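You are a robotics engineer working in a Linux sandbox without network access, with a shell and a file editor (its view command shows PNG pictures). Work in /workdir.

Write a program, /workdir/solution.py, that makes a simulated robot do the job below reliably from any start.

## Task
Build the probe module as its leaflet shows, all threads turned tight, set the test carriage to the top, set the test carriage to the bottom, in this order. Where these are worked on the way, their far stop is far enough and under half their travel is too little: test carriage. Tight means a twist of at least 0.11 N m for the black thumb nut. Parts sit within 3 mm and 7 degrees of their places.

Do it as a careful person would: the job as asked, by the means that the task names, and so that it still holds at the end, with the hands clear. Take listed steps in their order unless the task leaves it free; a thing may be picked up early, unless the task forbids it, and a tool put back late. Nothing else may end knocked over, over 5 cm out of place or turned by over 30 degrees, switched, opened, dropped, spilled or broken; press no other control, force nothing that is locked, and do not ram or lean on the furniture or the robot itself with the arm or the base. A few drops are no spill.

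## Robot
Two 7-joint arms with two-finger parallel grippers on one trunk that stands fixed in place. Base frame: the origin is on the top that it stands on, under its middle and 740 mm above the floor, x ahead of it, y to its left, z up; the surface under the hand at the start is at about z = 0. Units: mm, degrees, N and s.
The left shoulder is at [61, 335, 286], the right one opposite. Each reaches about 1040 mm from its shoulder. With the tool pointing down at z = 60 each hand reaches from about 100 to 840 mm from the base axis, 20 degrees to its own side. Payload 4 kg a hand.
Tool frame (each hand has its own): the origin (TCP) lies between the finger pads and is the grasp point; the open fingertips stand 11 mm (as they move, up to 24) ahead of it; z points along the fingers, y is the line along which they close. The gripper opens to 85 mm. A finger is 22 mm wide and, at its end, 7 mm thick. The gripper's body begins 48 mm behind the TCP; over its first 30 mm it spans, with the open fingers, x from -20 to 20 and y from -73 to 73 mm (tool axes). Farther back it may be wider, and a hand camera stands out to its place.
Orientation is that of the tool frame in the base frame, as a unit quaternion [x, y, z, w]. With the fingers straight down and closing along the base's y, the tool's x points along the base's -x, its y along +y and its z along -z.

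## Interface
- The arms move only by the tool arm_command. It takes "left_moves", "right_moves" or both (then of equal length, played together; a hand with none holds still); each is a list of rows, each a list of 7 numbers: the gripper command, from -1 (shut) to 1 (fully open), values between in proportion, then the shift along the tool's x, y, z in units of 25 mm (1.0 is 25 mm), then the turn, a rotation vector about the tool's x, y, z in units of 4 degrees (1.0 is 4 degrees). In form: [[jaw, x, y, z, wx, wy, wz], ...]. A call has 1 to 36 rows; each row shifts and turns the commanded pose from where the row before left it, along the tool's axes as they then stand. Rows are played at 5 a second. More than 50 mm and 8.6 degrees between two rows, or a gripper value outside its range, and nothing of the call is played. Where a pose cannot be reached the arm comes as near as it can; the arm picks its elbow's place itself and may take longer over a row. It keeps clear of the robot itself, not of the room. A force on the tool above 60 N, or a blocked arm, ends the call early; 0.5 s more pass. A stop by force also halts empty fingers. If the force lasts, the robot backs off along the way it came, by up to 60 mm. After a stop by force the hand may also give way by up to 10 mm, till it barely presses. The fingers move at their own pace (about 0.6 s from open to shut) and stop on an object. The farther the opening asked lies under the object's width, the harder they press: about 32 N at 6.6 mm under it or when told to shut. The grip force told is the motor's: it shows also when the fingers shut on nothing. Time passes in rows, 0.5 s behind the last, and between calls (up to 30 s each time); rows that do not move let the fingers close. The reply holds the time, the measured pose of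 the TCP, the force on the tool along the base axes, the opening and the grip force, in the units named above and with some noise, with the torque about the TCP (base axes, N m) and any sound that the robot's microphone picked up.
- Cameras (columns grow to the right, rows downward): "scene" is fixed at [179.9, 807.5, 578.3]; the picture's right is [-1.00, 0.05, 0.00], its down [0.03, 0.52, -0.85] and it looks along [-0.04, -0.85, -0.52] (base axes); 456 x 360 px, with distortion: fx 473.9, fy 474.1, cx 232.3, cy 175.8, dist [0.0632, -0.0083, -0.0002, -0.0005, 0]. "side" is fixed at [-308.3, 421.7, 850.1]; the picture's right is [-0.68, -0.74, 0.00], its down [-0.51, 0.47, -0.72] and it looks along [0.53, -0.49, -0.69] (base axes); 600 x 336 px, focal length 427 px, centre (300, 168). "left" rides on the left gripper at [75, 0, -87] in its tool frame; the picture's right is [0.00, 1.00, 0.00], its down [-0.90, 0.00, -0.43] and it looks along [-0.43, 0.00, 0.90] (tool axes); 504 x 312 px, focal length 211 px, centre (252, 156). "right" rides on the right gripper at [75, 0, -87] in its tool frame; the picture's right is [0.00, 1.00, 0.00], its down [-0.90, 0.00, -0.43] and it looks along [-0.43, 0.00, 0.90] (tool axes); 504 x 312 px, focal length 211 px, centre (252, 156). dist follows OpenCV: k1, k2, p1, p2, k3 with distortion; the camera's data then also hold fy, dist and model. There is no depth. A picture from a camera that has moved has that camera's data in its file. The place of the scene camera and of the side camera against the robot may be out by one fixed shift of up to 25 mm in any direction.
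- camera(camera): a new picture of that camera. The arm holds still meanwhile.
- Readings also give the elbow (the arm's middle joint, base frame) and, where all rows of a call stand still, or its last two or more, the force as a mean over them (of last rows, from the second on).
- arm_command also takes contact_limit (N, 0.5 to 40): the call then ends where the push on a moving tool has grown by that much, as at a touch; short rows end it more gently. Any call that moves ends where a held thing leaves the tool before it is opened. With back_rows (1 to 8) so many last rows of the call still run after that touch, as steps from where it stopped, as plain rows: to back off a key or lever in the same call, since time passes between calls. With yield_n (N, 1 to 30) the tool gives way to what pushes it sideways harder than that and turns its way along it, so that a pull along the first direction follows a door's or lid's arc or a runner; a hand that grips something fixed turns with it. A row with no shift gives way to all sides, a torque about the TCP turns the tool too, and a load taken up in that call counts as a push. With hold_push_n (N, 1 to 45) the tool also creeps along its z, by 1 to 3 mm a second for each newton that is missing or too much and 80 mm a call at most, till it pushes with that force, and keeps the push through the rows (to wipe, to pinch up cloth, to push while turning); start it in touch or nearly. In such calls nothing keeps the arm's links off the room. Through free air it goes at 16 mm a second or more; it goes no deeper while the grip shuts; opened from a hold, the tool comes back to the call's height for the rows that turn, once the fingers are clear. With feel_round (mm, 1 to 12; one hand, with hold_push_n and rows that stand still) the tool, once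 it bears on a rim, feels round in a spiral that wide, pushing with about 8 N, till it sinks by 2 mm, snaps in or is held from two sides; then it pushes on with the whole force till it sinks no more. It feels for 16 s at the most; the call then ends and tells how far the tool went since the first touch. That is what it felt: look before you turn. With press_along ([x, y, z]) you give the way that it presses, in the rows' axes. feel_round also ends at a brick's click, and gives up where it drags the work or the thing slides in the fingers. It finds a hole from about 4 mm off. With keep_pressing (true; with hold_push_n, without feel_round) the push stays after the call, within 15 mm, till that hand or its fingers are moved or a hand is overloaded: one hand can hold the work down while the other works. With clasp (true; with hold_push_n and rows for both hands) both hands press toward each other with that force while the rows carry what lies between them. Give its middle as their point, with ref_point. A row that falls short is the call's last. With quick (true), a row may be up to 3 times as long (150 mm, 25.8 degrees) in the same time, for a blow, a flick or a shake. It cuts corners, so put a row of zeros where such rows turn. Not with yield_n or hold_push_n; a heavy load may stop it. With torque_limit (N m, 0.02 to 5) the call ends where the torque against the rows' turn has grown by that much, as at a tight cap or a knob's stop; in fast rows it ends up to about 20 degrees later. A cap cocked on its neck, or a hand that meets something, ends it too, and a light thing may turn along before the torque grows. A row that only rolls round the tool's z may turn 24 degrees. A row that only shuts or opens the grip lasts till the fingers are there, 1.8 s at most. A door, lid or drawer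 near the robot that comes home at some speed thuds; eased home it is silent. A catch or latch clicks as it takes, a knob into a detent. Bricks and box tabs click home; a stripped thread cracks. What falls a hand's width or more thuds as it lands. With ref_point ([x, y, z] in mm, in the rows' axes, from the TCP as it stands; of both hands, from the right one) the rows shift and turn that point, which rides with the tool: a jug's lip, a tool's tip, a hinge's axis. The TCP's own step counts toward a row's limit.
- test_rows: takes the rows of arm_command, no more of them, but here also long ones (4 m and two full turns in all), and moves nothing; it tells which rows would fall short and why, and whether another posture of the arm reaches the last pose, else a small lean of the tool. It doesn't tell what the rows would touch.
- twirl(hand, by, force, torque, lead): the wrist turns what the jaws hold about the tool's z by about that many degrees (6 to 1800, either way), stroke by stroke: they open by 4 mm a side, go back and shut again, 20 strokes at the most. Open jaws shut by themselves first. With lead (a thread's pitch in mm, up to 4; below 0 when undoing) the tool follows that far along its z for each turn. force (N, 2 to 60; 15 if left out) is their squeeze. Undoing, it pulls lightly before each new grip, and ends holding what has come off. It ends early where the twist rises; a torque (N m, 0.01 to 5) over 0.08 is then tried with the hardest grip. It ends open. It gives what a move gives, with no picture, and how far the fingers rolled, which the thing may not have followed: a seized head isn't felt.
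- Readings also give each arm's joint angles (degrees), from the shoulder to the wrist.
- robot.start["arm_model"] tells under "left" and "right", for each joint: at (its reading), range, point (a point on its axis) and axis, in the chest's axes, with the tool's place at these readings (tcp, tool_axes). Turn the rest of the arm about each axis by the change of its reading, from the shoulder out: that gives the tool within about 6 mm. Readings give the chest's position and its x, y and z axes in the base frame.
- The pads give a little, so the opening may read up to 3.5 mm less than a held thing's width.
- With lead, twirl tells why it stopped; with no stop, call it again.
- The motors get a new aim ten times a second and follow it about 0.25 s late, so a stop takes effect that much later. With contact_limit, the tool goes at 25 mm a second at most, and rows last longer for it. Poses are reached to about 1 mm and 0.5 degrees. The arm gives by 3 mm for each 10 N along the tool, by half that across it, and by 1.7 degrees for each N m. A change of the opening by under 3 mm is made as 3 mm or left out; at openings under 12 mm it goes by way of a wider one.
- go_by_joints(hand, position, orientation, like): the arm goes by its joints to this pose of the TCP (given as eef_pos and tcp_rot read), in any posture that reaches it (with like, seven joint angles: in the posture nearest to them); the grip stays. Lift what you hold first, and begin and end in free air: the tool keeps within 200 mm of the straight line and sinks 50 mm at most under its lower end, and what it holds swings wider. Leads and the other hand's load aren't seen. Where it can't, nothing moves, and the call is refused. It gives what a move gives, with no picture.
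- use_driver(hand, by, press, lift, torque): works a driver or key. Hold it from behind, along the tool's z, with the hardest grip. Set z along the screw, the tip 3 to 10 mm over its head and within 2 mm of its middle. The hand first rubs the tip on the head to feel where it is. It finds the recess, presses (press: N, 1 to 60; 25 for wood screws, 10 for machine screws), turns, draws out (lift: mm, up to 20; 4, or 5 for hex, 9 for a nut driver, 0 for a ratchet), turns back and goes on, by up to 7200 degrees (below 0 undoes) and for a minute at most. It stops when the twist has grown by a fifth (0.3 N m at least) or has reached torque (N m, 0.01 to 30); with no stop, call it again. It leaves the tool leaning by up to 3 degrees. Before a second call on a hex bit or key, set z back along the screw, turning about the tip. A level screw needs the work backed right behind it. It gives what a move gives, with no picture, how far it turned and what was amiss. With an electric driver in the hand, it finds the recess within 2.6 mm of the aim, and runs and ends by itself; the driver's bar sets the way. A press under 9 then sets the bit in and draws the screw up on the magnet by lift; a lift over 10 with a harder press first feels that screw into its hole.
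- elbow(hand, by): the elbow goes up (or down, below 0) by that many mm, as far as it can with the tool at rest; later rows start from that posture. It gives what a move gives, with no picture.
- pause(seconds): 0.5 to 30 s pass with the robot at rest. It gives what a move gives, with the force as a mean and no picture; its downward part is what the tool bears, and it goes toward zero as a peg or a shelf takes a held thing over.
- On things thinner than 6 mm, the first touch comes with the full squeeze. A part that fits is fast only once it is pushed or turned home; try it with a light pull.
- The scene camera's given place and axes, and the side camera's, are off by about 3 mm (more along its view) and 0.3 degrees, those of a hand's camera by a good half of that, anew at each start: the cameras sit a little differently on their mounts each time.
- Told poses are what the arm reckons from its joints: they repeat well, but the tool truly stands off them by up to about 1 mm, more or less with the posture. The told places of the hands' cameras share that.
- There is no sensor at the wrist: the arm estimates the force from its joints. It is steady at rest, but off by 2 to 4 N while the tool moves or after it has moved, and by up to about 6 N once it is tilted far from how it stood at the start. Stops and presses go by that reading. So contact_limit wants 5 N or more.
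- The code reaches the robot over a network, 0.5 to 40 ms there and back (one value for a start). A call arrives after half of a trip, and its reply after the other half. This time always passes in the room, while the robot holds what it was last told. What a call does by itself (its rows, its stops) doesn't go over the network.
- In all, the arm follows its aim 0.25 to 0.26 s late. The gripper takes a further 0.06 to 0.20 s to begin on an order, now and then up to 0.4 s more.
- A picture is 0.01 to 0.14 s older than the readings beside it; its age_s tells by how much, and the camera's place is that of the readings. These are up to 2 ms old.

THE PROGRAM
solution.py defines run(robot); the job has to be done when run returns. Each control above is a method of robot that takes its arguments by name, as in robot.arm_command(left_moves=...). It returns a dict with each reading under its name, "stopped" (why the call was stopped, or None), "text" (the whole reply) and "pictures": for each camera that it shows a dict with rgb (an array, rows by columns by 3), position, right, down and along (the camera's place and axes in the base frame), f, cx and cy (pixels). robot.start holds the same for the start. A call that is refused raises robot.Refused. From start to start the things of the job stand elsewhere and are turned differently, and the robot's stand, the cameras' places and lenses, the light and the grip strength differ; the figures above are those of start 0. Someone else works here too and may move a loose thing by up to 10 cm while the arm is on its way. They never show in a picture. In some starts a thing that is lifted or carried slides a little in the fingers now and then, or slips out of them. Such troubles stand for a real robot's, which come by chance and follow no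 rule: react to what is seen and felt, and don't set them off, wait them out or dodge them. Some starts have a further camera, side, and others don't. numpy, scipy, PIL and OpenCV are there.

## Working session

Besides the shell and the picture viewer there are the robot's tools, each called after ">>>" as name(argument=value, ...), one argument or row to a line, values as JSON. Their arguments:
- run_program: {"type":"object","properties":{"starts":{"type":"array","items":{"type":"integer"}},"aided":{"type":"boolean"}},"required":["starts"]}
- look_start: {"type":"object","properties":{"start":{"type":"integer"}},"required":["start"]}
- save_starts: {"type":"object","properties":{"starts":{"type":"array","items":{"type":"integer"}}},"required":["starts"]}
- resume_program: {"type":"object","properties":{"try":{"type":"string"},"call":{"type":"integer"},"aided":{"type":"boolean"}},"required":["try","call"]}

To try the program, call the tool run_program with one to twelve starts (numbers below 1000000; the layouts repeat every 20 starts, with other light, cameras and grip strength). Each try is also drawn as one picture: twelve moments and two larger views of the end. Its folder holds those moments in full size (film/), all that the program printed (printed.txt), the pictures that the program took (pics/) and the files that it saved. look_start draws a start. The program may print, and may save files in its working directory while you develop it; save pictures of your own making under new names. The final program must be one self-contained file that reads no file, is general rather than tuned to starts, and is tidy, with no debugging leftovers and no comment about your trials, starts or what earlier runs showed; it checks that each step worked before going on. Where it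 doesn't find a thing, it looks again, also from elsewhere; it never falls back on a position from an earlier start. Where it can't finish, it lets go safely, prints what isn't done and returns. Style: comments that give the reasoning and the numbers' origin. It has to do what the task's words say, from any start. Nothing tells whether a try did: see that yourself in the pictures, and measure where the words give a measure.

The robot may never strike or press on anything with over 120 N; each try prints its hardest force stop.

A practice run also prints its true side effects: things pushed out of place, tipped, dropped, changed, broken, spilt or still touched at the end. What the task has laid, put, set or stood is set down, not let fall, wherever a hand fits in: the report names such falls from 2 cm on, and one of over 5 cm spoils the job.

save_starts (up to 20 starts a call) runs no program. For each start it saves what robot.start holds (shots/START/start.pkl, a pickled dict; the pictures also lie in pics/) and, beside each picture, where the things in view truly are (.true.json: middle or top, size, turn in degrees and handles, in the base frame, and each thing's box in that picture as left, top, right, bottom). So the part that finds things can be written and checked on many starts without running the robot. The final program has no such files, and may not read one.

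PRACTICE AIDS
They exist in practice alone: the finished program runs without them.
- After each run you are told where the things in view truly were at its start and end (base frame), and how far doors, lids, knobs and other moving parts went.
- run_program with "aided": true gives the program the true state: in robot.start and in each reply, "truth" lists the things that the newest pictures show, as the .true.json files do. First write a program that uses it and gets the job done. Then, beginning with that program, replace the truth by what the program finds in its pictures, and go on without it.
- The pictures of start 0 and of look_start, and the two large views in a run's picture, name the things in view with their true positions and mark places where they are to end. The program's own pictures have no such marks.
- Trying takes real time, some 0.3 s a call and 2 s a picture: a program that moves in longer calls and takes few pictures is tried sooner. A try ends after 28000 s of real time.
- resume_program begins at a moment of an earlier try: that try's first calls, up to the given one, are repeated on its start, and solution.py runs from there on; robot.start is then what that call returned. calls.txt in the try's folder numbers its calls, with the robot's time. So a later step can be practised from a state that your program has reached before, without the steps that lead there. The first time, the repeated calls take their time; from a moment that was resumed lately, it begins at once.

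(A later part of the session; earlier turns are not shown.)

View /workdir/runs/032_start43/film.png

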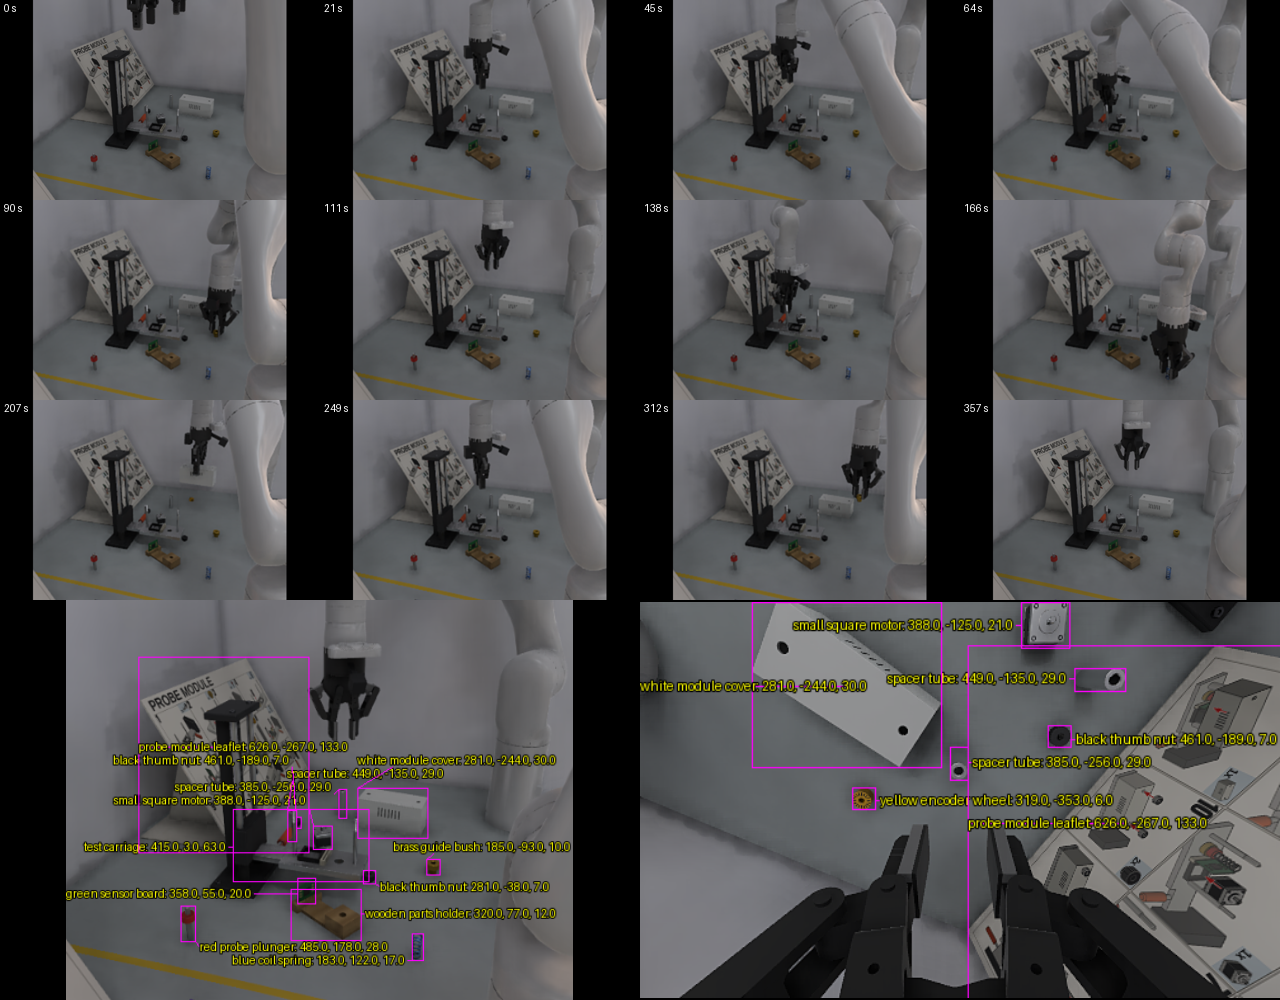

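```bash
cd /workdir && wc -l dev/*.py && cat dev/build.py && cat dev/head.py && cat dev/geom.py && cat dev/chain.py
```

```text
   321 dev/arm.py
    45 dev/base0.py
     6 dev/build.py
    65 dev/chain.py
    46 dev/dbg.py
    13 dev/e1.py
    35 dev/e10.py
    36 dev/e11.py
    43 dev/e2.py
    29 dev/e3.py
    34 dev/e4.py
    10 dev/e5.py
   101 dev/e6.py
    13 dev/e7.py
    11 dev/e8.py
    15 dev/e9.py
     2 dev/ed.py
   320 dev/find.py
   232 dev/geom.py
    13 dev/head.py
   795 dev/job.py
    91 dev/kin.py
   144 dev/models.py
   216 dev/see.py
   136 dev/shape.py
  2772 total
import sys,re
args=sys.argv[1:]; final='final' in args; res=[a for a in args if a.endswith('.pkl')]; mods=[a for a in args if a!='final' and a not in res] or ['job']
src=''.join(open(f'/workdir/dev/{m}.py').read() for m in ['head']+([] if final else ['dbg'])+['geom','chain','models','see','find','arm']+mods)
if final: src=''.join(l for l in src.splitlines(True) if not l.rstrip().endswith('#dbg'))
if res: src=src.replace('RESUME=None',f'RESUME="/workdir/{res[0]}"')
open('/workdir/solution.py','w').write(src); compile(src,'s','exec'); print(len(src.splitlines()),'lines')
"""Builds the probe module on its test stand, then runs the test carriage to the top and to the bottom."""

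from collections import defaultdict, namedtuple
from contextlib import suppress
from functools import cached_property, lru_cache
from itertools import compress

import cv2
import numpy as np
from scipy.sparse.csgraph import dijkstra
from scipy.spatial.distance import cdist
from scipy.spatial.transform import Rotation

# ----------------------------------------------------------------------------- geometry

X, Y, UP = np.eye(3)
FINGERS_DOWN = np.diag([-1.0, 1.0, -1.0])


def unit(v):
    v = np.asarray(v, float)
    return v / np.maximum(np.linalg.norm(v, axis=-1, keepdims=True), 1e-9)


def turn(axis, degrees):
    """Rotation matrices about unit axes; both may be arrays."""
    return Rotation.from_rotvec(np.asarray(axis, float) * np.radians(degrees)[..., None]).as_matrix()


def pointing(yaw, pitch=0.0, roll=0.0):
    """The tool's axes. At yaw 0 the fingers close along y and the camera looks toward +x; pitch tips them that way."""
    return turn(UP, yaw) @ turn(Y, -pitch) @ turn(X, roll) @ FINGERS_DOWN


def wrap(degrees, period=360.0):
    return (degrees + period / 2) % period - period / 2


def angle(a, b):
    return float(np.degrees(np.arccos(np.clip(unit(a) @ unit(b), -1, 1))))


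def lattice(*ticks):
    return np.stack(np.meshgrid(*ticks, indexing="ij"), -1).reshape(-1, len(ticks)).astype(float)


class Pose:
    """A frame within another: its axes as the columns of R, and its origin p."""

    def __init__(self, p=(0.0, 0.0, 0.0), R=np.eye(3)):
        self.p, self.R = np.array(p, float), np.array(R, float)

    def __matmul__(self, other):
        if isinstance(other, Pose):
            return Pose(self.R @ other.p + self.p, self.R @ other.R)
        return np.asarray(other, float) @ self.R.T + self.p

    @property
    def inverse(self):
        return Pose(-self.p @ self.R, self.R.T)

    @property
    def z(self):
        return self.R[:, 2]

    @property
    def yaw(self):
        """The heading of the y axis, which stays level when a hand is pitched or a part is laid on its side."""
        return float(np.degrees(np.arctan2(-self.R[0, 1], self.R[1, 1])))

    @property
    def tilt(self):
        return angle(self.z, UP)

    def shifted(self, by):
        return Pose(self.p + by, self.R)

    def turned(self, degrees):
        """Turned about its own z."""
        return Pose(self.p, self.R @ turn(UP, degrees))

    def way_to(self, other, shift, degrees):
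        """The poses on the straight way to another, in even steps of at most this shift and turn."""
        twist = Rotation.from_matrix(self.R.T @ other.R).as_rotvec(degrees=True)
        count = int(max(np.linalg.norm(other.p - self.p) / shift, np.linalg.norm(twist) / degrees)) + 1
        return [Pose(self.p + t * (other.p - self.p), self.R @ turn(twist, t)) for t in np.arange(1, count + 1) / count]


Solid = namedtuple("Solid", "centre half round bore paint axes")


def box(x0, x1, y0, y1, z0, z1, paint=None, well=None, axes=np.eye(3)):
    """A block; `well` is half the size (x, y) of an opening in its top."""
    low, high = np.array([x0, y0, z0], float), np.array([x1, y1, z1], float)
    return Solid(axes @ (low + high) / 2, np.abs(high - low) / 2, False, well, paint, axes)


def rod(radius, z0, z1, paint=None, at=(0.0, 0.0), bore=None, axes=np.eye(3)):
    """A cylinder along the z of `axes`; `bore` is the radius of a hole through it."""
    centre = axes @ np.array([at[0], at[1], (z0 + z1) / 2])
    return Solid(centre, np.array([radius, radius, abs(z1 - z0) / 2]), True, bore, paint, axes)


def stroke(a, b, spacing):
    """Points along a straight edge, and its direction at each."""
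    a, b = np.array(a, float), np.array(b, float)
    count = max(2, round(np.linalg.norm(b - a) / spacing))
    return a + (np.arange(count)[:, None] + 0.5) / count * (b - a), np.tile(unit(b - a), (count, 1))


def ring(radius, z, spacing):
    """Points along a circle about the z axis, and its direction at each."""
    a = np.linspace(0, 2 * np.pi, max(10, round(2 * np.pi * radius / spacing)), endpoint=False)
    c, s = np.cos(a), np.sin(a)
    return np.stack([radius * c, radius * s, z + 0 * a], 1), np.stack([-s, c, 0 * a], 1)


def joined(pieces):
    return tuple(np.vstack(column) for column in zip(*pieces))


class Shape:
    """A rigid thing made of blocks and cylinders, in a frame of its own.

    Its edges are sampled every `spacing` mm; `marks` are further edges on it, and `mesh` is the width of gaps in its walls.
    """

    def __init__(self, solids, spacing=1.5, marks=(), mesh=0.0):
        self.solids, self.spacing, self.mesh = solids, spacing, mesh
        self.centre = np.array([s.centre for s in solids])
        self.half = np.array([s.half for s in solids])
        self.axes = np.array([s.axes for s in solids])
        self.round = np.array([s.round for s in solids])
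        self.creases = joined(self.edges(spacing) + list(marks))
        self.skin = joined(self.edges(max(spacing, 5)))[0]
        self.middle = (self.skin.min(0) + self.skin.max(0)) / 2
        self.extent = np.ptp(self.skin, axis=0) / 2 + 1
        self.radius = np.linalg.norm(self.skin - self.middle, axis=1).max()

    @cached_property
    def kernels(self):
        """A few points within each painted solid."""
        points = []
        for s in self.solids:
            if s.paint:
                counts = np.clip(np.round(np.sqrt(s.half / 2)), 1, 6)
                points.append(s.centre + lattice(*[(2 * np.arange(n) + 1) / n - 1 for n in counts]) * s.half @ s.axes.T)
        return np.vstack(points)

    def paints(self, eye):
        """Those of these points at which an eye sees a paint, each with that paint."""
        first = [self.solids[i].paint for i in self.hit(eye, self.kernels).argmin(1)]
        return [(point, paint) for point, paint in zip(self.kernels, first) if paint]

    def edges(self, spacing):
        found = []
        for s in self.solids:
            x, y, z = s.half
            if s.round:
                pieces = [ring(r, h, spacing) for r in (x, s.bore) if r for h in {-z, z}]
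            else:
                loops = [(x, y, -z), (x, y, z)] + ([(*s.bore, z)] if s.bore else [])
                around = [(1, 1), (-1, 1), (-1, -1), (1, -1)]
                pieces = [stroke((i * x, j * y, -z), (i * x, j * y, z), spacing) for i, j in around]
                pieces += [stroke((i * a, j * b, h), (k * a, m * b, h), spacing)
                           for a, b, h in loops for (i, j), (k, m) in zip(around, around[1:] + around[:1])]
            found += [(p @ s.axes.T + s.centre, way @ s.axes.T) for p, way in pieces]
        return found

    def outline(self, eye):
        """The creases, and the lines along which the cylinders turn away from an eye."""
        pieces = [self.creases]
        for s in self.solids:
            if s.round and s.half[2] > 1:
                e = (eye - s.centre) @ s.axes
                grazing = np.arccos(min(1.0, s.half[0] / max(np.hypot(e[0], e[1]), 1e-6)))
                for a in np.arctan2(e[1], e[0]) + np.array([grazing, -grazing]):
                    x, y = s.half[0] * np.cos(a), s.half[0] * np.sin(a)
                    p, way = stroke((x, y, -s.half[2]), (x, y, s.half[2]), self.spacing)
                    pieces.append((p @ s.axes.T + s.centre, way @ s.axes.T))
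        return joined(pieces)

    def hit(self, eye, points, grow=-0.1):
        """How far (0 at the eye, 1 at the point) each sight line runs till it meets each solid; inf for a miss."""
        o = np.einsum("mi,mij->mj", eye - self.centre, self.axes)
        d = np.einsum("ni,mij->nmj", points - eye, self.axes, optimize=True) + 1e-9
        half = np.maximum(self.half + grow, 1e-3)
        a, b = (-half - o) / d, (half - o) / d
        enter, leave = np.minimum(a, b), np.maximum(a, b)
        if self.round.any():
            r = self.round
            dd = (d[:, r, :2] ** 2).sum(-1)
            od = (d[:, r, :2] * o[r, :2]).sum(-1)
            square = od ** 2 - dd * ((o[r, :2] ** 2).sum(-1) - half[r, 0] ** 2)
            root = np.sqrt(np.maximum(square, 0))
            enter[:, r, :2] = np.where(square > 0, (-od - root) / dd, np.inf)[..., None]
            leave[:, r, :2] = ((-od + root) / dd)[..., None]
        enter, leave = enter.max(-1), leave.min(-1)
        return np.where((enter < leave) & (enter > 0), enter, np.inf)

    def distance(self, points, enough=1e6):
        """From each point to the nearest solid, below zero inside one; no more than `enough` is told."""
        flat = points.reshape(-1, 3).T
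        near = (np.abs(flat - self.middle[:, None]) < self.extent[:, None] + enough).all(0)
        local = self.axes.transpose(2, 0, 1).reshape(-1, 3) @ flat[:, near]
        x, y, z = np.abs(local.reshape(3, len(self.solids), -1) - np.einsum("mi,mij->jm", self.centre, self.axes)[..., None])
        x[self.round], y[self.round] = np.sqrt(x[self.round] ** 2 + y[self.round] ** 2), -1e6
        x, y, z = (v - half[:, None] for v, half in zip((x, y, z), self.half.T))
        outside = np.sqrt(np.maximum(x, 0) ** 2 + np.maximum(y, 0) ** 2 + np.maximum(z, 0) ** 2)
        gap = np.full(len(near), float(enough))
        gap[near] = (outside + np.minimum(np.maximum(np.maximum(x, y), z), 0)).min(0, initial=enough)
        return gap.reshape(points.shape[:-1])


class Thing:
    """A shape and where it is believed to be; the pose is None while that is unknown."""

    def __init__(self, shape, pose=None):
        self.shape, self.pose = shape, pose

    @property
    def middle(self):
        return self.pose @ self.shape.middle

    def distance(self, points):
        return self.shape.distance(self.pose.inverse @ points)


def clearance(shape, poses, things, enough=16.0):
    """The gap between a shape at each of some poses and the nearest thing; no more than `enough` is told."""
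    if len(poses) > 40:
        return np.concatenate([clearance(shape, poses[i:i + 40], things, enough) for i in range(0, len(poses), 40)])
    p, R = np.array([pose.p for pose in poses]), np.array([pose.R for pose in poses])
    gap = np.full(len(p), enough)
    for thing in things:
        # In the shape's frame, the thing's middle tells whether it can be near at all.
        middles = ((thing.middle - p)[:, None] @ R)[:, 0]
        near = shape.distance(middles) < thing.shape.radius + enough
        if near.any():
            # Two solids come nearest on an edge of one or the other, so each one's edges are tried against the other.
            shift, spin = ((p[near] - thing.pose.p) @ thing.pose.R)[:, None], thing.pose.R.T @ R[near]
            mine = thing.shape.distance(shape.skin @ spin.transpose(0, 2, 1) + shift, enough).min(1)
            theirs = shape.distance((thing.shape.skin - shift) @ spin, enough).min(1)
            gap[near] = np.minimum(gap[near], np.minimum(mine, theirs))
    return gap

# ----------------------------------------------------------------------------- kinematics

class Chain:
    """Kinematics of one arm, from the model that the robot tells at the start."""

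    def __init__(self, model, chest):
        self.at = np.array(model["at"], float)
        self.range = np.array(model["range"], float)
        self.points = np.array(model["point"], float) + chest
        self.axes = unit(model["axis"])
        self.tcp = np.array(model["tcp"], float) + chest
        self.tool = Rotation.from_matrix(np.array(model["tool_axes"], float).T).as_matrix()
        self.shoulder = self.points[1]
        self.upper = np.linalg.norm(self.points[3] - self.points[1])
        self.fore = np.linalg.norm(self.points[5] - self.points[3])
        self.hand = np.linalg.norm(self.tcp - self.points[5])
        self.sense = -np.sign(self.axes[0, 2])

    def forward(self, q):
        q = np.atleast_2d(q)
        R = np.broadcast_to(np.eye(3), (len(q), 3, 3))
        t = np.zeros((len(q), 3))
        points, axes = [], []
        for j in range(7):
            points.append(R @ self.points[j] + t)
            axes.append(R @ self.axes[j])
            R = R @ turn(self.axes[j], q[:, j] - self.at[j])
            t = points[-1] - R @ self.points[j]
        return R @ self.tcp + t, R @ self.tool, np.stack(points, 1), np.stack(axes, 1)

    def settle(self, q, p, R, rounds=4):
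        q = np.array(np.atleast_2d(q), float)
        for i in range(rounds + 1):
            tcp, tool, points, axes = self.forward(q)
            error = np.hstack([p - tcp, 300 * Rotation.from_matrix(R @ tool.transpose(0, 2, 1)).as_rotvec()])
            if i < rounds:
                J = np.concatenate([np.cross(axes, tcp[:, None] - points), 300 * axes], 2)
                step = J @ np.linalg.solve(J.transpose(0, 2, 1) @ J + 25 * np.eye(6), error[..., None])
                q += np.clip(np.degrees(step[..., 0]), -15, 15)
        return q, np.linalg.norm(error, axis=1)

    def postures(self, p, R, swivel):
        z = R[:, :, 2]
        reach = p - self.hand * z - self.shoulder
        d = np.linalg.norm(reach, axis=1, keepdims=True)
        n = reach / d
        along = np.clip((d ** 2 + self.upper ** 2 - self.fore ** 2) / (2 * d), -self.upper, self.upper - 1)
        up = unit(UP - n * n[:, 2:])
        s = np.radians(swivel)[:, None]
        elbow = n * along + np.sqrt(self.upper ** 2 - along ** 2) * (np.cos(s) * up + np.sin(s) * np.cross(n, up))
        u, f = unit(elbow), unit(reach - elbow)
        a2, a4, a6 = unit(np.cross(UP, u)), unit(np.cross(u, f)), unit(np.cross(f, z))

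        def between(a, b, about):
            return np.degrees(np.arctan2((np.cross(a, b) * about).sum(-1), (a * b).sum(-1)))

        k = self.sense
        q = np.stack([between(np.array([0.0, 1, 0]), a2, -k * UP), between(UP, u, a2), between(a2, a4, k * u),
                      between(u, f, a4), between(a4, a6, k * f), between(f, z, a6),
                      wrap(between(a6, R[:, :, 1], k * z) + 180)], 1)
        back = np.abs(q[:, 2]) > 100
        q[back, :3] = wrap(q[back, :3] * [1, -1, 1] + [180, 0, 180])
        return self.settle(q, p, R)
```

```bash
cd /workdir && cat dev/models.py dev/dbg.py
```

```text
# ----------------------------------------------------------------------------- what there is
# All sizes were measured on the things themselves, in close pictures from the hand cameras.

# The test stand's frame has its origin on the bench under the middle of the carriage's plate, x toward the column.
PLATE, STUD_TOP, STUD_X = 55.0, 132.0, 49.0
HOLE_X, SLOT_X, POCKET_X = -24.4, -3.2, 21.0
HANDLE = np.array([84.0, -58.0, 51.0])
TRAVEL = 150.0
NEXT_DOOR = 280.0    # from this y on, beyond a line of tape, lies somebody else's kit

CARRIAGE = Shape([
    box(-64, 64, -31, 31, 45, PLATE),
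    box(SLOT_X - 4.1, SLOT_X + 4.1, -21.2, 21.2, PLATE, 64, well=(1.3, 18.4)),
    box(POCKET_X - 17.4, POCKET_X + 17.4, -17.4, 17.4, PLATE, 61.5, well=(14.4, 14.4)),
    rod(3.1, PLATE, STUD_TOP, at=(-STUD_X, 0)),
    rod(3.1, PLATE, STUD_TOP, at=(STUD_X, 0)),
    box(64, 112.4, -20.3, 20.3, 45, 54),
    box(112.4, 133.7, -39.5, 39.5, 45, 103, "black"),
    rod(7.7, 33.8, 77.3, "red", at=HANDLE[[0, 2]], axes=turn(X, 90)),
], 2.5, marks=[(ring(7.15, PLATE, 1.5)[0] + HOLE_X * X, ring(7.15, PLATE, 1.5)[1])])

COLUMN = Shape([
    box(95.5, 170, -60, 60, 0, 9.6, "black"),
    box(141, 158, -25, 25, 9.6, 275, "black"),
    box(112.4, 163.5, -42, 42, 275, 283.5, "black"),
    rod(5, 9.6, 275, at=(125, 28)),
    rod(5, 9.6, 275, at=(125, -28)),
], 4)

STAND = Shape(CARRIAGE.solids + COLUMN.solids, 4)

# The stand is bolted to its bench, which fills a corner of the room.
WALLS = Shape([box(-700, 600, -700, -500, 0, 1200), box(388, 600, -700, 900, 0, 1200)], 400)

# A card that leans back by 30 degrees from its foot.
LEAFLET = Shape([box(0, 2, -210, 210, 0, 306, "paper", axes=turn(Y, 30))], 8)

# What the robot itself has on the bench, in the base frame: the mast with its bracket, and the arms' feet.
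MAST = Shape([rod(54, 0, 70), box(-80, 72, -54, 54, 70, 104), box(-300, 10, -35, 35, 104, 900)], 15)
ARM_FOOT = Shape([rod(56, -290, 55)], 15)

# A part's frame has its origin in the middle of its underside and is turned as the stand's is once it is in place.
# The fingers close along its y axis, on the first solid of its shape.
#   period: the turn that leaves it the same (0 for a round one)
#   rests: the other ways it can lie on the bench, as degrees by which it is tipped about its y axis
#   low: how far down the fingertips may go, so that they stay clear of the plate when it is home
#   seat, mouth: the height of its origin when home, and when it first meets what takes it
#   push: the force that brings it home, in N
Kind = namedtuple("Kind", "name shape period rests low seat mouth push", defaults=[(), 0, 0, 0, 0])

BUSH = Kind("guide bush", Shape([rod(10.8, 10, 20, "brass", bore=4.4), rod(6.7, 0, 10, "brass")]),
            0, (90, 180), 12, PLATE - 10, PLATE, 15)
PLUNGER = Kind("plunger", Shape([rod(8.8, 34.3, 44.3, "red"), rod(3.9, 0, 34.3), rod(3.4, 44.3, 56)]),
               0, (84,), 36, PLATE - 24.3, PLATE + 10, 6)
SPRING = Kind("spring", Shape([rod(6.1, 0, 34, "blue")], 1.0, mesh=6),
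              0, (90,), 10, PLATE + 20, PLATE + 32, 5)
BOARD = Kind("sensor board", Shape([box(-0.8, 0.8, -18, 18, 0, 40, "green"), box(-2, 2, -6, 6, 19, 31, "black")]),
             360, (90,), 19, PLATE, 64, 15)
MOTOR = Kind("motor", Shape([box(-13.4, 13.4, -13.4, 13.4, 5.5, 24, "black"), box(-13.6, 13.6, -13.6, 13.6, 24, 30, "steel"),
                             box(-13.6, 13.6, -13.6, 13.6, 0, 5.5), rod(2.5, 30, 42)]),
             90, (90,), 13, PLATE, 61.5, 12)
WHEEL = Kind("encoder wheel", Shape([rod(10.5, 0, 11.5, "yellow", bore=2.7)]),
             0, (90,), 2.5, PLATE + 33, PLATE + 42, 28)
# A tube is as grey as the bench, so its dark bore is made much of.
TUBE = Kind("spacer tube", Shape([rod(7.45, 0, 58, "steel", bore=3.75), rod(3.75, 58, 58.02, "dark")]),
            0, (90,), 34, PLATE, STUD_TOP, 6)
COVER = Kind("cover", Shape([box(-62, 62, -28, 28, 0, 60.7, "white")], 2.5,
                            [(ring(3.7, 60.7, 1)[0] + x * X, ring(3.7, 60.7, 1)[1]) for x in (-STUD_X, STUD_X)]),
             180, (), 38, PLATE, STUD_TOP - 58, 8)
# A nut slides 10 mm down its stud before the thread takes; turning then brings it onto the cover.
NUT = Kind("thumb nut", Shape([rod(9.7, 0, 14, "black", bore=3.2)]),
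           0, (90,), 3, STUD_TOP - 10, STUD_TOP, 5)
NUT_TIGHT, THREAD_PITCH = PLATE + 60.7, 1.0

# The wooden holder's frame is that of the sensor board that stands in it.
HOLDER = Kind("holder", Shape([
    box(-96, -60, -18, 18, 0, 24, "wood"),
    box(-60, -7.7, -18, 18, 0, 5.3, "wood"),
    box(-7.7, 7.7, -25, 25, 0, 14, "wood", well=(2.4, 19.9)),
], 2.5, marks=[(ring(4.9, 24, 1.5)[0] - 78 * X, ring(4.9, 24, 1.5)[1])]), 360, (), 5)

# Whatever else stands about, such as the small modules of the kit next door.
STRANGER = Kind("other thing", Shape([rod(14, 0, 28, "odd")], 3), 0)

# The leaflet's steps 2 to 10: each part, and how far along the plate it goes.
STEPS = [(BUSH, HOLE_X), (PLUNGER, HOLE_X), (SPRING, HOLE_X), (BOARD, SLOT_X), (MOTOR, POCKET_X), (WHEEL, POCKET_X),
         (TUBE, STUD_X), (TUBE, -STUD_X), (COVER, 0.0), (NUT, STUD_X), (NUT, -STUD_X)]


def width(kind):
    return 2 * kind.shape.solids[0].half[1]


def resting(kind, tipped=0):
    """The pose of a part that rests on the bench at the origin, tipped by so many degrees."""
    pose = Pose(R=turn(Y, float(tipped)))
    middle = pose @ kind.shape.middle
    return pose.shifted([-middle[0] * bool(tipped), 0, -(pose @ kind.shape.skin)[:, 2].min()])


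class Part(Thing):
    """A part, or a sighting of one with its score."""

    def __init__(self, kind, pose, score=0.0):
        super().__init__(kind.shape, pose)
        self.kind, self.score = kind, score

    @property
    def lying(self):
        return 20 < self.pose.tilt < 160

    @property
    def top(self):
        return self.pose @ (self.shape.skin[:, 2].max() * UP)

    def overlaps(self, other):
        """Whether the two cannot both be there."""
        apart = np.linalg.norm(self.middle - other.middle)
        if apart < 10 or np.linalg.norm(self.pose @ self.shape.centre[0] - other.pose @ other.shape.centre[0]) < 10:
            return True
        return apart < 70 and min(self.distance(other.middle), other.distance(self.middle)) < 3


def fingertip(opening):
    """How far the fingertips stand ahead of the TCP: the fingers swing on links of 57.5 mm."""
    return np.sqrt(57.5 ** 2 - (opening / 2 - 5.7) ** 2) - 33


@lru_cache(None)
def gripper(opening):
    """The hand in the tool frame: pads, knuckles and linkage, then the body, its plug, the camera and the wrist's camera."""
    h, t = opening / 2, fingertip(opening)
    solids = []
    for side in (1, -1):
        solids += [box(-11, 11, side * h, side * (h + 7), t - 37.5, t),
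                   box(-9, 9, side * (h + 7), side * (h + 13), t - 40, t - 15),
                   box(-20, 20, side * (h + 1), side * (h + 16), -60, t - 37),
                   box(-14, 14, side * (h + 16), side * (h + 32), -70, t - 42)]
    wide = max(63, h + 32)
    solids += [box(-20, 20, -wide, wide, -100, -48), rod(38, -190, -100), box(-55, -30, -17, 17, -116, -80),
               box(65, 98, -12, 12, -112, -80), box(38, 65, -8, 8, -126, -98), box(38, 81, -45, 45, -163, -135)]
    return Shape(solids, 6)

import time as _time
np.set_printoptions(precision=2,suppress=True,linewidth=200)
class DBG: link=None; truth=[]; t0=_time.process_time(); calls=0
def note(*a):
    with open('log.txt','a') as f: print(f"[{DBG.link.readings['time'] if DBG.link else 0:6.1f} {_time.process_time()-DBG.t0:4.0f} #{DBG.calls}]",*a,file=f)
def true(word,near=None):
    T=[t for t in DBG.truth if word.split()[-1] in t['name'] and t.get('centre') is not None]
    if near is not None: T=sorted(T,key=lambda t:np.linalg.norm(np.subtract(t['centre'],near)))[:1]
    return [(t['centre'],t.get('tilt'),t.get('yaw'),t.get('now')) for t in T]
def brief(r): return ' | '.join(l for l in r['text'].splitlines() if not l.startswith(('left_','right_','chest','time','left joint','right joint')))[:260]
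class Spy:
    def __init__(s,robot): s.robot=robot; s.start=robot.start; s.Refused=robot.Refused
    def __getattr__(s,name):
        def f(**k):
            try: r=getattr(s.robot,name)(**k)
            except s.Refused as e: note('  REFUSED',name,e); raise
            DBG.calls+=1
            if DBG.calls>MAX_CALLS or DBG.calls>DBG.step+230: raise SystemExit('practice: too many calls')
            if name=='camera': T=r.get('truth',[]); DBG.truth=T['things'] if isinstance(T,dict) else T
            elif brief(r) not in('','taken'): note('   >',name,brief(r))
            return r
        return f
import pickle as _pickle
RESUME=None
TRACE_NUT=False; MAX_TROUBLES=3; MAX_CALLS=1000; DBG.troubles=0
DBG.job=None; DBG.step=1e9
def keep(name,d):
    with open(name+'.pkl','ab') as f: _pickle.dump(d,f)
def _named():
    G=globals(); N={k:v for k,v in G.items() if isinstance(v,(Shape,Kind,type)) and k not in('Rotation','cached_property')}
    N.update({k+'.shape':v.shape for k,v in G.items() if isinstance(v,Kind)}); N['link']=DBG.link; return N
def save(job,left):
    ids={id(v):k for k,v in _named().items()}
    class P(_pickle.Pickler):
        def persistent_id(s,o): return ids.get(id(o))
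    try:
        with open(f'state_{DBG.calls}.pkl','wb') as f: P(f,0).dump((job.__dict__,left,DBG.calls))
    except Exception as e: note('nosave',e)
    note('STEP',left); DBG.step=DBG.calls
def restore(robot):
    if not RESUME: return None
    DBG.link=Link(Spy(robot)); N=_named()
    class U(_pickle.Unpickler):
        def persistent_load(s,k): return N[k]
    DBG.job,left,DBG.calls=U(open(RESUME,'rb')).load()
    return DBG.job,left
```

```bash
cd /workdir && cat dev/arm.py
```

```text
# ----------------------------------------------------------------------------- the arms

GIVE = 0.3    # mm that the arm gives for each newton along the tool


class Trouble(Exception):
    """A step did not go as planned."""


class Dropped(Trouble):
    """The hand has lost what it held."""


class Blocked(Trouble):
    """No way was found to do something, and nothing has been moved."""


class Lost(Trouble):
    """A part is nowhere to be seen, so trying again is no use."""


class Link:
    """The robot and its latest readings."""

    def __init__(self, robot):
        self.robot, self.start, self.readings = robot, robot.start, robot.start

    def call(self, control, **arguments):
        try:
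            self.readings = getattr(self.robot, control)(**arguments)
        except self.robot.Refused as refusal:
            raise Trouble(f"{control} was refused: {refusal}") from None
        return self.readings["stopped"]


class Arm:
    """One arm with its hand and camera."""

    FAST = (45, 8)    # mm and degrees a row, just under the controller's limit

    def __init__(self, link, name):
        self.link, self.name = link, name
        start = link.start
        self.chain = Chain(start["arm_model"][name], np.array(start["chest position"], float))
        self.side = np.sign(self.chain.shoulder[1])
        self.asked = 85.0    # the opening last asked for
        self.part = self.grip = None    # what the hand holds, and its pose in the tool frame
        self.busy = False    # whether it is out over the bench
        self.aim = self.pose    # the pose last commanded, which rows count from
        picture = start["pictures"][name]
        self.nominal = self.pose.inverse @ self.told(picture)
        self.mount = camera_mount([picture], self.nominal)

    def reading(self, what):
        return np.array(self.link.readings[f"{self.name}_{what}"], float)

    @property
    def pose(self):
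        return Pose(self.reading("eef_pos"), Rotation.from_quat(self.reading("tcp_rot")).as_matrix())

    @property
    def joints(self):
        return self.reading("joint angles")

    @property
    def force(self):
        return self.reading("wrist_force")

    @property
    def opening(self):
        return float(self.reading("gripper_width"))

    @property
    def hand(self):
        return gripper(int(np.clip(round(self.opening), 0, 85)))

    @staticmethod
    def told(picture):
        axes = np.array([picture["right"], picture["down"], picture["along"]]).T
        return Pose(picture["position"], Rotation.from_matrix(axes).as_matrix())

    @property
    def load(self):
        """What the hand holds, in the tool frame."""
        return self.part and Thing(self.part.shape, self.grip)

    def look(self):
        picture = self.link.robot.camera(camera=self.name)["pictures"][self.name]
        tool = self.told(picture) @ self.nominal.inverse
        view = View(picture, tool @ self.mount, [Thing(self.hand, tool)])
        view.tool = tool
        return view

    def play(self, poses, rest=1, **options):
        """One row to each pose, then rows that stand still, so that the readings after them are settled."""
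        jaw, rows = self.asked / 42.5 - 1, []
        for pose in poses:
            step = self.aim.inverse @ pose
            twist = Rotation.from_matrix(step.R).as_rotvec(degrees=True)
            rows.append([jaw, *(step.p / 25).round(6).tolist(), *(twist / 4).round(6).tolist()])
            self.aim = pose
        rows += [[jaw, 0, 0, 0, 0, 0, 0]] * rest
        for first in range(0, len(rows), 36):
            stopped = self.call("arm_command", **{f"{self.name}_moves": rows[first:first + 36]}, **options)
            if stopped:
                return stopped
        return None

    def call(self, control, **arguments):
        stopped = self.link.call(control, **arguments)
        if stopped:
            self.aim = self.pose
        if stopped and self.part and "left the tool" in stopped:
            raise Dropped(f"the {self.part.kind.name} slipped out of the fingers")
        return stopped

    def slide(self, *stations, pace=FAST):
        """Goes straight from station to station through free air."""
        for _ in range(2):
            poses = [self.aim]
            for station in stations:
                poses += poses[-1].way_to(station, *pace)
            stopped = self.play(poses[1:])
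            if stopped:
                raise Trouble(f"the {self.name} arm was stopped: {stopped}")
            if np.linalg.norm(self.pose.p - self.aim.p) < 2:
                return
            # After a push, the pose that rows count from is not exactly known; in free air it is the measured one.
            note('   resync',(self.pose.p-self.aim.p).round(1))  #dbg
            self.aim, stations = self.pose, stations[-1:]
        if np.linalg.norm(self.pose.p - stations[-1].p) > 5:
            raise Trouble(f"the {self.name} arm fell short")

    def feel_to(self, *legs, limit=8):
        """Goes along legs (a pose, and mm a row to there) till it touches something; tells whether it did."""
        poses = [self.aim]
        for station, step in legs:
            poses += poses[-1].way_to(station, step, 8)
        return bool(self.play(poses[1:], contact_limit=limit))

    def press(self, force, rows=5, **options):
        """Pushes straight down with this force."""
        if self.pose.tilt < 178:
            options["press_along"] = (-UP @ self.aim.R).tolist()
        self.play([], rest=rows, hold_push_n=force, **options)
        self.aim = self.pose.shifted(-GIVE * max(self.force[2], 0) * UP)

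    def ease(self):
        """Takes all strain off, so that the hand does not spring when it opens: it is told to be where it is."""
        before = self.pose, self.force  #dbg
        self.go(self.pose, self.joints)
        self.play([])
        note('  ease',(self.pose.p-before[0].p).round(1),before[1],self.force)  #dbg

    def go(self, pose, posture):
        stopped = self.call("go_by_joints", hand=self.name, position=pose.p.tolist(),
                            orientation=Rotation.from_matrix(pose.R).as_quat().tolist(), like=posture.tolist())
        if stopped:
            raise Trouble(f"the {self.name} arm was stopped: {stopped}")
        self.aim = pose

    def swing(self, goal):
        """Goes to a posture by the joints; a long way in pieces, since the tool may not leave the straight line by much."""
        postures = np.linspace(self.joints, goal, int(np.abs(goal - self.joints)[:6].max() / 70) + 2)[1:]
        for posture, p, R in zip(postures, *self.chain.forward(postures)[:2]):
            self.go(Pose(p, R), posture)

    def set_opening(self, opening):
        self.asked = float(opening)
        return self.play([], rest=2)

    def limbs(self, postures):
        """Balls of about LIMB mm along the upper arm, the forearm and the wrist, for each posture."""
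        tcp, tool, points, _ = self.chain.forward(postures)
        corners = [points[:, 1], points[:, 3], points[:, 5], tcp - 190 * tool[:, :, 2]]
        shares = [np.linspace(0.4, 1, 6), np.linspace(0.15, 1, 7), np.linspace(0.25, 1, 4)]
        return np.concatenate([a[:, None] + t[:, None] * (b - a)[:, None] for a, b, t in zip(corners, corners[1:], shares)], 1)

    def as_things(self):
        """The arm as it stands, for the other one to keep clear of."""
        balls = self.limbs(self.joints)[0]
        limbs = Shape([rod(50, z - 45, z + 45, at=(x, y)) for x, y, z in balls], 100)
        return [Thing(limbs, Pose()), Thing(self.hand, self.pose)]


# ----------------------------------------------------------------------------- planning moves

LIMB = np.repeat([50.0, 46.0, 40.0], [6, 7, 4])
SPARE = 15.0    # the gap that is kept on the way from place to place
ROOM = 8.0    # and at the places where such a way begins or ends
LOOSE_TOP = 52.0    # loose things are up to 61 mm high and may have been moved anywhere; with SPARE, the hand passes over them all
PARKED = np.array([0.0, -10, 0, 65, 0, 105, 140])    # high up before the shoulder, clear of the other arm's work
SWIVELS = np.arange(-75.0, 76, 15)    # of the elbow about the line from shoulder to wrist; 0 is elbow up


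def limb_gaps(arm, postures, things):
    balls = arm.limbs(postures)
    gap = balls[..., 2].copy()
    for thing in things:
        if thing.shape.radius > 40:
            gap = np.minimum(gap, thing.distance(balls))
    return (gap - LIMB).min(1)


def reach(arm, routes, things, start=None):
    """For each route (a list of tool poses), the posture to begin it in, and a cost in seconds; inf where there is none.

    Rows keep the elbow near its swivel, so a route is checked with one swivel throughout.
    """
    count, stations = len(routes), len(routes[0])
    p = np.repeat([pose.p for route in routes for pose in route], len(SWIVELS), 0)
    R = np.repeat([pose.R for route in routes for pose in route], len(SWIVELS), 0)
    q, error = arm.chain.postures(p, R, np.tile(SWIVELS, count * stations))
    slack = np.minimum(q - arm.chain.range[:, 0], arm.chain.range[:, 1] - q).min(1)
    good = (error < 2) & (slack > 4) & (q[:, 3] > 20)
    gap = np.zeros(len(q))
    if good.any():
        gap[good] = limb_gaps(arm, q[good], things)
    strain = np.where(good & (gap > 8), 0.4 * np.maximum(15 - slack, 0) + 0.15 * np.maximum(30 - gap, 0), np.inf)
    q = q.reshape(count, stations, len(SWIVELS), 7)
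    cost = strain.reshape(q.shape[:3]).max(1) + np.abs(SWIVELS) / 30
    cost[(np.abs(np.diff(q, axis=1)) > 50).any((1, 3))] = np.inf
    cost += np.abs(q[:, 0] - (arm.joints if start is None else start)).max(-1) / 40
    best = cost.argmin(1)
    return q[np.arange(count), 0, best], cost[np.arange(count), best]


def hand_gaps(shape, poses, things, load=None, floor=0.0):
    """The gap between the hand (and a `load` in its frame) and the floor or the nearest thing, at each tool pose."""
    gap = np.minimum(clearance(shape, poses, things), [(pose @ shape.skin)[:, 2].min() - floor for pose in poses])
    if load:
        gap = np.minimum(gap, hand_gaps(load.shape, [pose @ load.pose for pose in poses], things, floor=floor))
    return gap


def gaps(arm, postures, things):
    """The gap between the arm, with its hand and load, and the nearest thing, in each posture."""
    tools = [Pose(p, R) for p, R in zip(*arm.chain.forward(postures)[:2])]
    return np.minimum(hand_gaps(arm.hand, tools, things, arm.load, LOOSE_TOP), limb_gaps(arm, postures, things))


def way_is_clear(arm, a, b, things):
    """Whether the arm passes from one posture to another, all joints moving evenly, with SPARE mm to spare."""
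    postures = np.linspace(a, b, int(np.abs(b - a).max() / 3) + 3)
    gap, height = gaps(arm, postures, things), arm.chain.forward(postures)[0][:, 2]
    # An end that is nearer than that to something is left or reached without coming nearer still.
    steps = 0.5 * np.arange(len(gap))
    wanted = np.minimum(SPARE, np.minimum(gap[0] + steps, gap[-1] + steps[::-1]) - 1)
    return bool((gap >= wanted).all() and height.min() > min(height[0], height[-1]) - 40)


def travel(arm, goal, things):
    """Takes the arm to a posture: directly, or else by the shortest clear way through postures scattered above the line."""
    start = arm.joints
    if not way_is_clear(arm, start, goal, things):
        random = np.random.default_rng(0)
        seeds = start + np.clip(random.uniform(-0.5, 1.5, (60, 1)), 0, 1) * (goal - start)
        tcp, tool = arm.chain.forward(seeds)[:2]
        shifts = random.uniform([-150, -150, 40], [100, 150, 280], (60, 3)) * random.uniform(0.3, 1, (60, 1))
        spares, _ = arm.chain.settle(seeds, tcp + shifts, tool, rounds=8)
        spares = np.vstack([spares, PARKED, [*PARKED[:6], start[6]], [*PARKED[:6], goal[6]]])
        spares = np.clip(spares, arm.chain.range[:, 0] + 4, arm.chain.range[:, 1] - 4)
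        nodes = np.vstack([start, goal, spares[gaps(arm, spares, things) > SPARE]])
        # A stop on the way takes as long as 25 degrees of swing.
        lengths = cdist(nodes, nodes, "chebyshev") + 0.2 * cdist(nodes, nodes) + 25
        lengths[0, 1] = lengths[1, 0] = np.inf
        clear = lru_cache(None)(lambda i, j: way_is_clear(arm, nodes[i], nodes[j], things))
        while True:
            before = dijkstra(lengths, indices=1, return_predecessors=True)[1]
            if before[0] < 0:
                raise Trouble(f"there is no clear way for the {arm.name} arm")
            way = [0]
            while way[-1] != 1:
                way.append(before[way[-1]])
            blocked = next(((i, j) for i, j in zip(way, way[1:]) if not clear(i, j)), None)
            if not blocked:
                break
            lengths[blocked] = lengths[blocked[::-1]] = np.inf
        for i in way[1:-1]:
            arm.swing(nodes[i])
    arm.swing(goal)



# A way of doing something: its cost in seconds, the tool poses that it passes, and the opening of the fingers meanwhile.
Option = namedtuple("Option", "cost route opening")
Plan = namedtuple("Plan", "cost route opening arm posture")
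TIGHT = 0.8    # the least gap that the hand may be planned to pass with


def along(route):
    return route[:1] + [pose for a, b in zip(route, route[1:]) for pose in a.way_to(b, 15, 10)]


def cheapest(options, arms, things, further=lambda arm, option: 0.0):
    """The cheapest option that one of the arms can follow with its hand clear, or None; `further` tells further costs."""
    best, worthwhile = None, np.inf
    options = sorted(options, key=lambda option: option.cost)
    for first in range(0, len(options), 48):
        batch = []
        for opening in {option.opening for option in options[first:first + 48]}:
            alike = [option for option in options[first:first + 48] if option.opening == opening and option.cost < worthwhile]
            if alike:
                batch += compress(alike, hand_gaps(gripper(opening), [option.route[-1] for option in alike], things) > TIGHT)
        plans = []
        for arm in arms if batch else ():
            postures, costs = reach(arm, [option.route for option in batch], things)
            plans += [(option, Plan(option.cost + cost + 3 * (not arm.busy), option.route, option.opening, arm, posture))
                      for option, posture, cost in zip(batch, postures, costs) if np.isfinite(cost)]
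        for option, plan in sorted(plans, key=lambda pair: pair[1].cost):
            if best and plan.cost >= best.cost or option.cost >= worthwhile:
                continue
            hand, poses = gripper(plan.opening), along(plan.route)
            gap = clearance(hand, poses, things)
            if gap.min() > TIGHT and gap[0] > ROOM and hand_gaps(hand, poses, []).min() > TIGHT:
                cost = plan.cost + np.interp(gap.min(), [0, 3, 7], [12, 3, 0]) + further(plan.arm, plan)
                if cost < (best.cost if best else np.inf):
                    # A dearer option is not likely to save more than half of what this one costs in getting there.
                    best, worthwhile = plan._replace(cost=cost), (option.cost + cost) / 2
    return best
```

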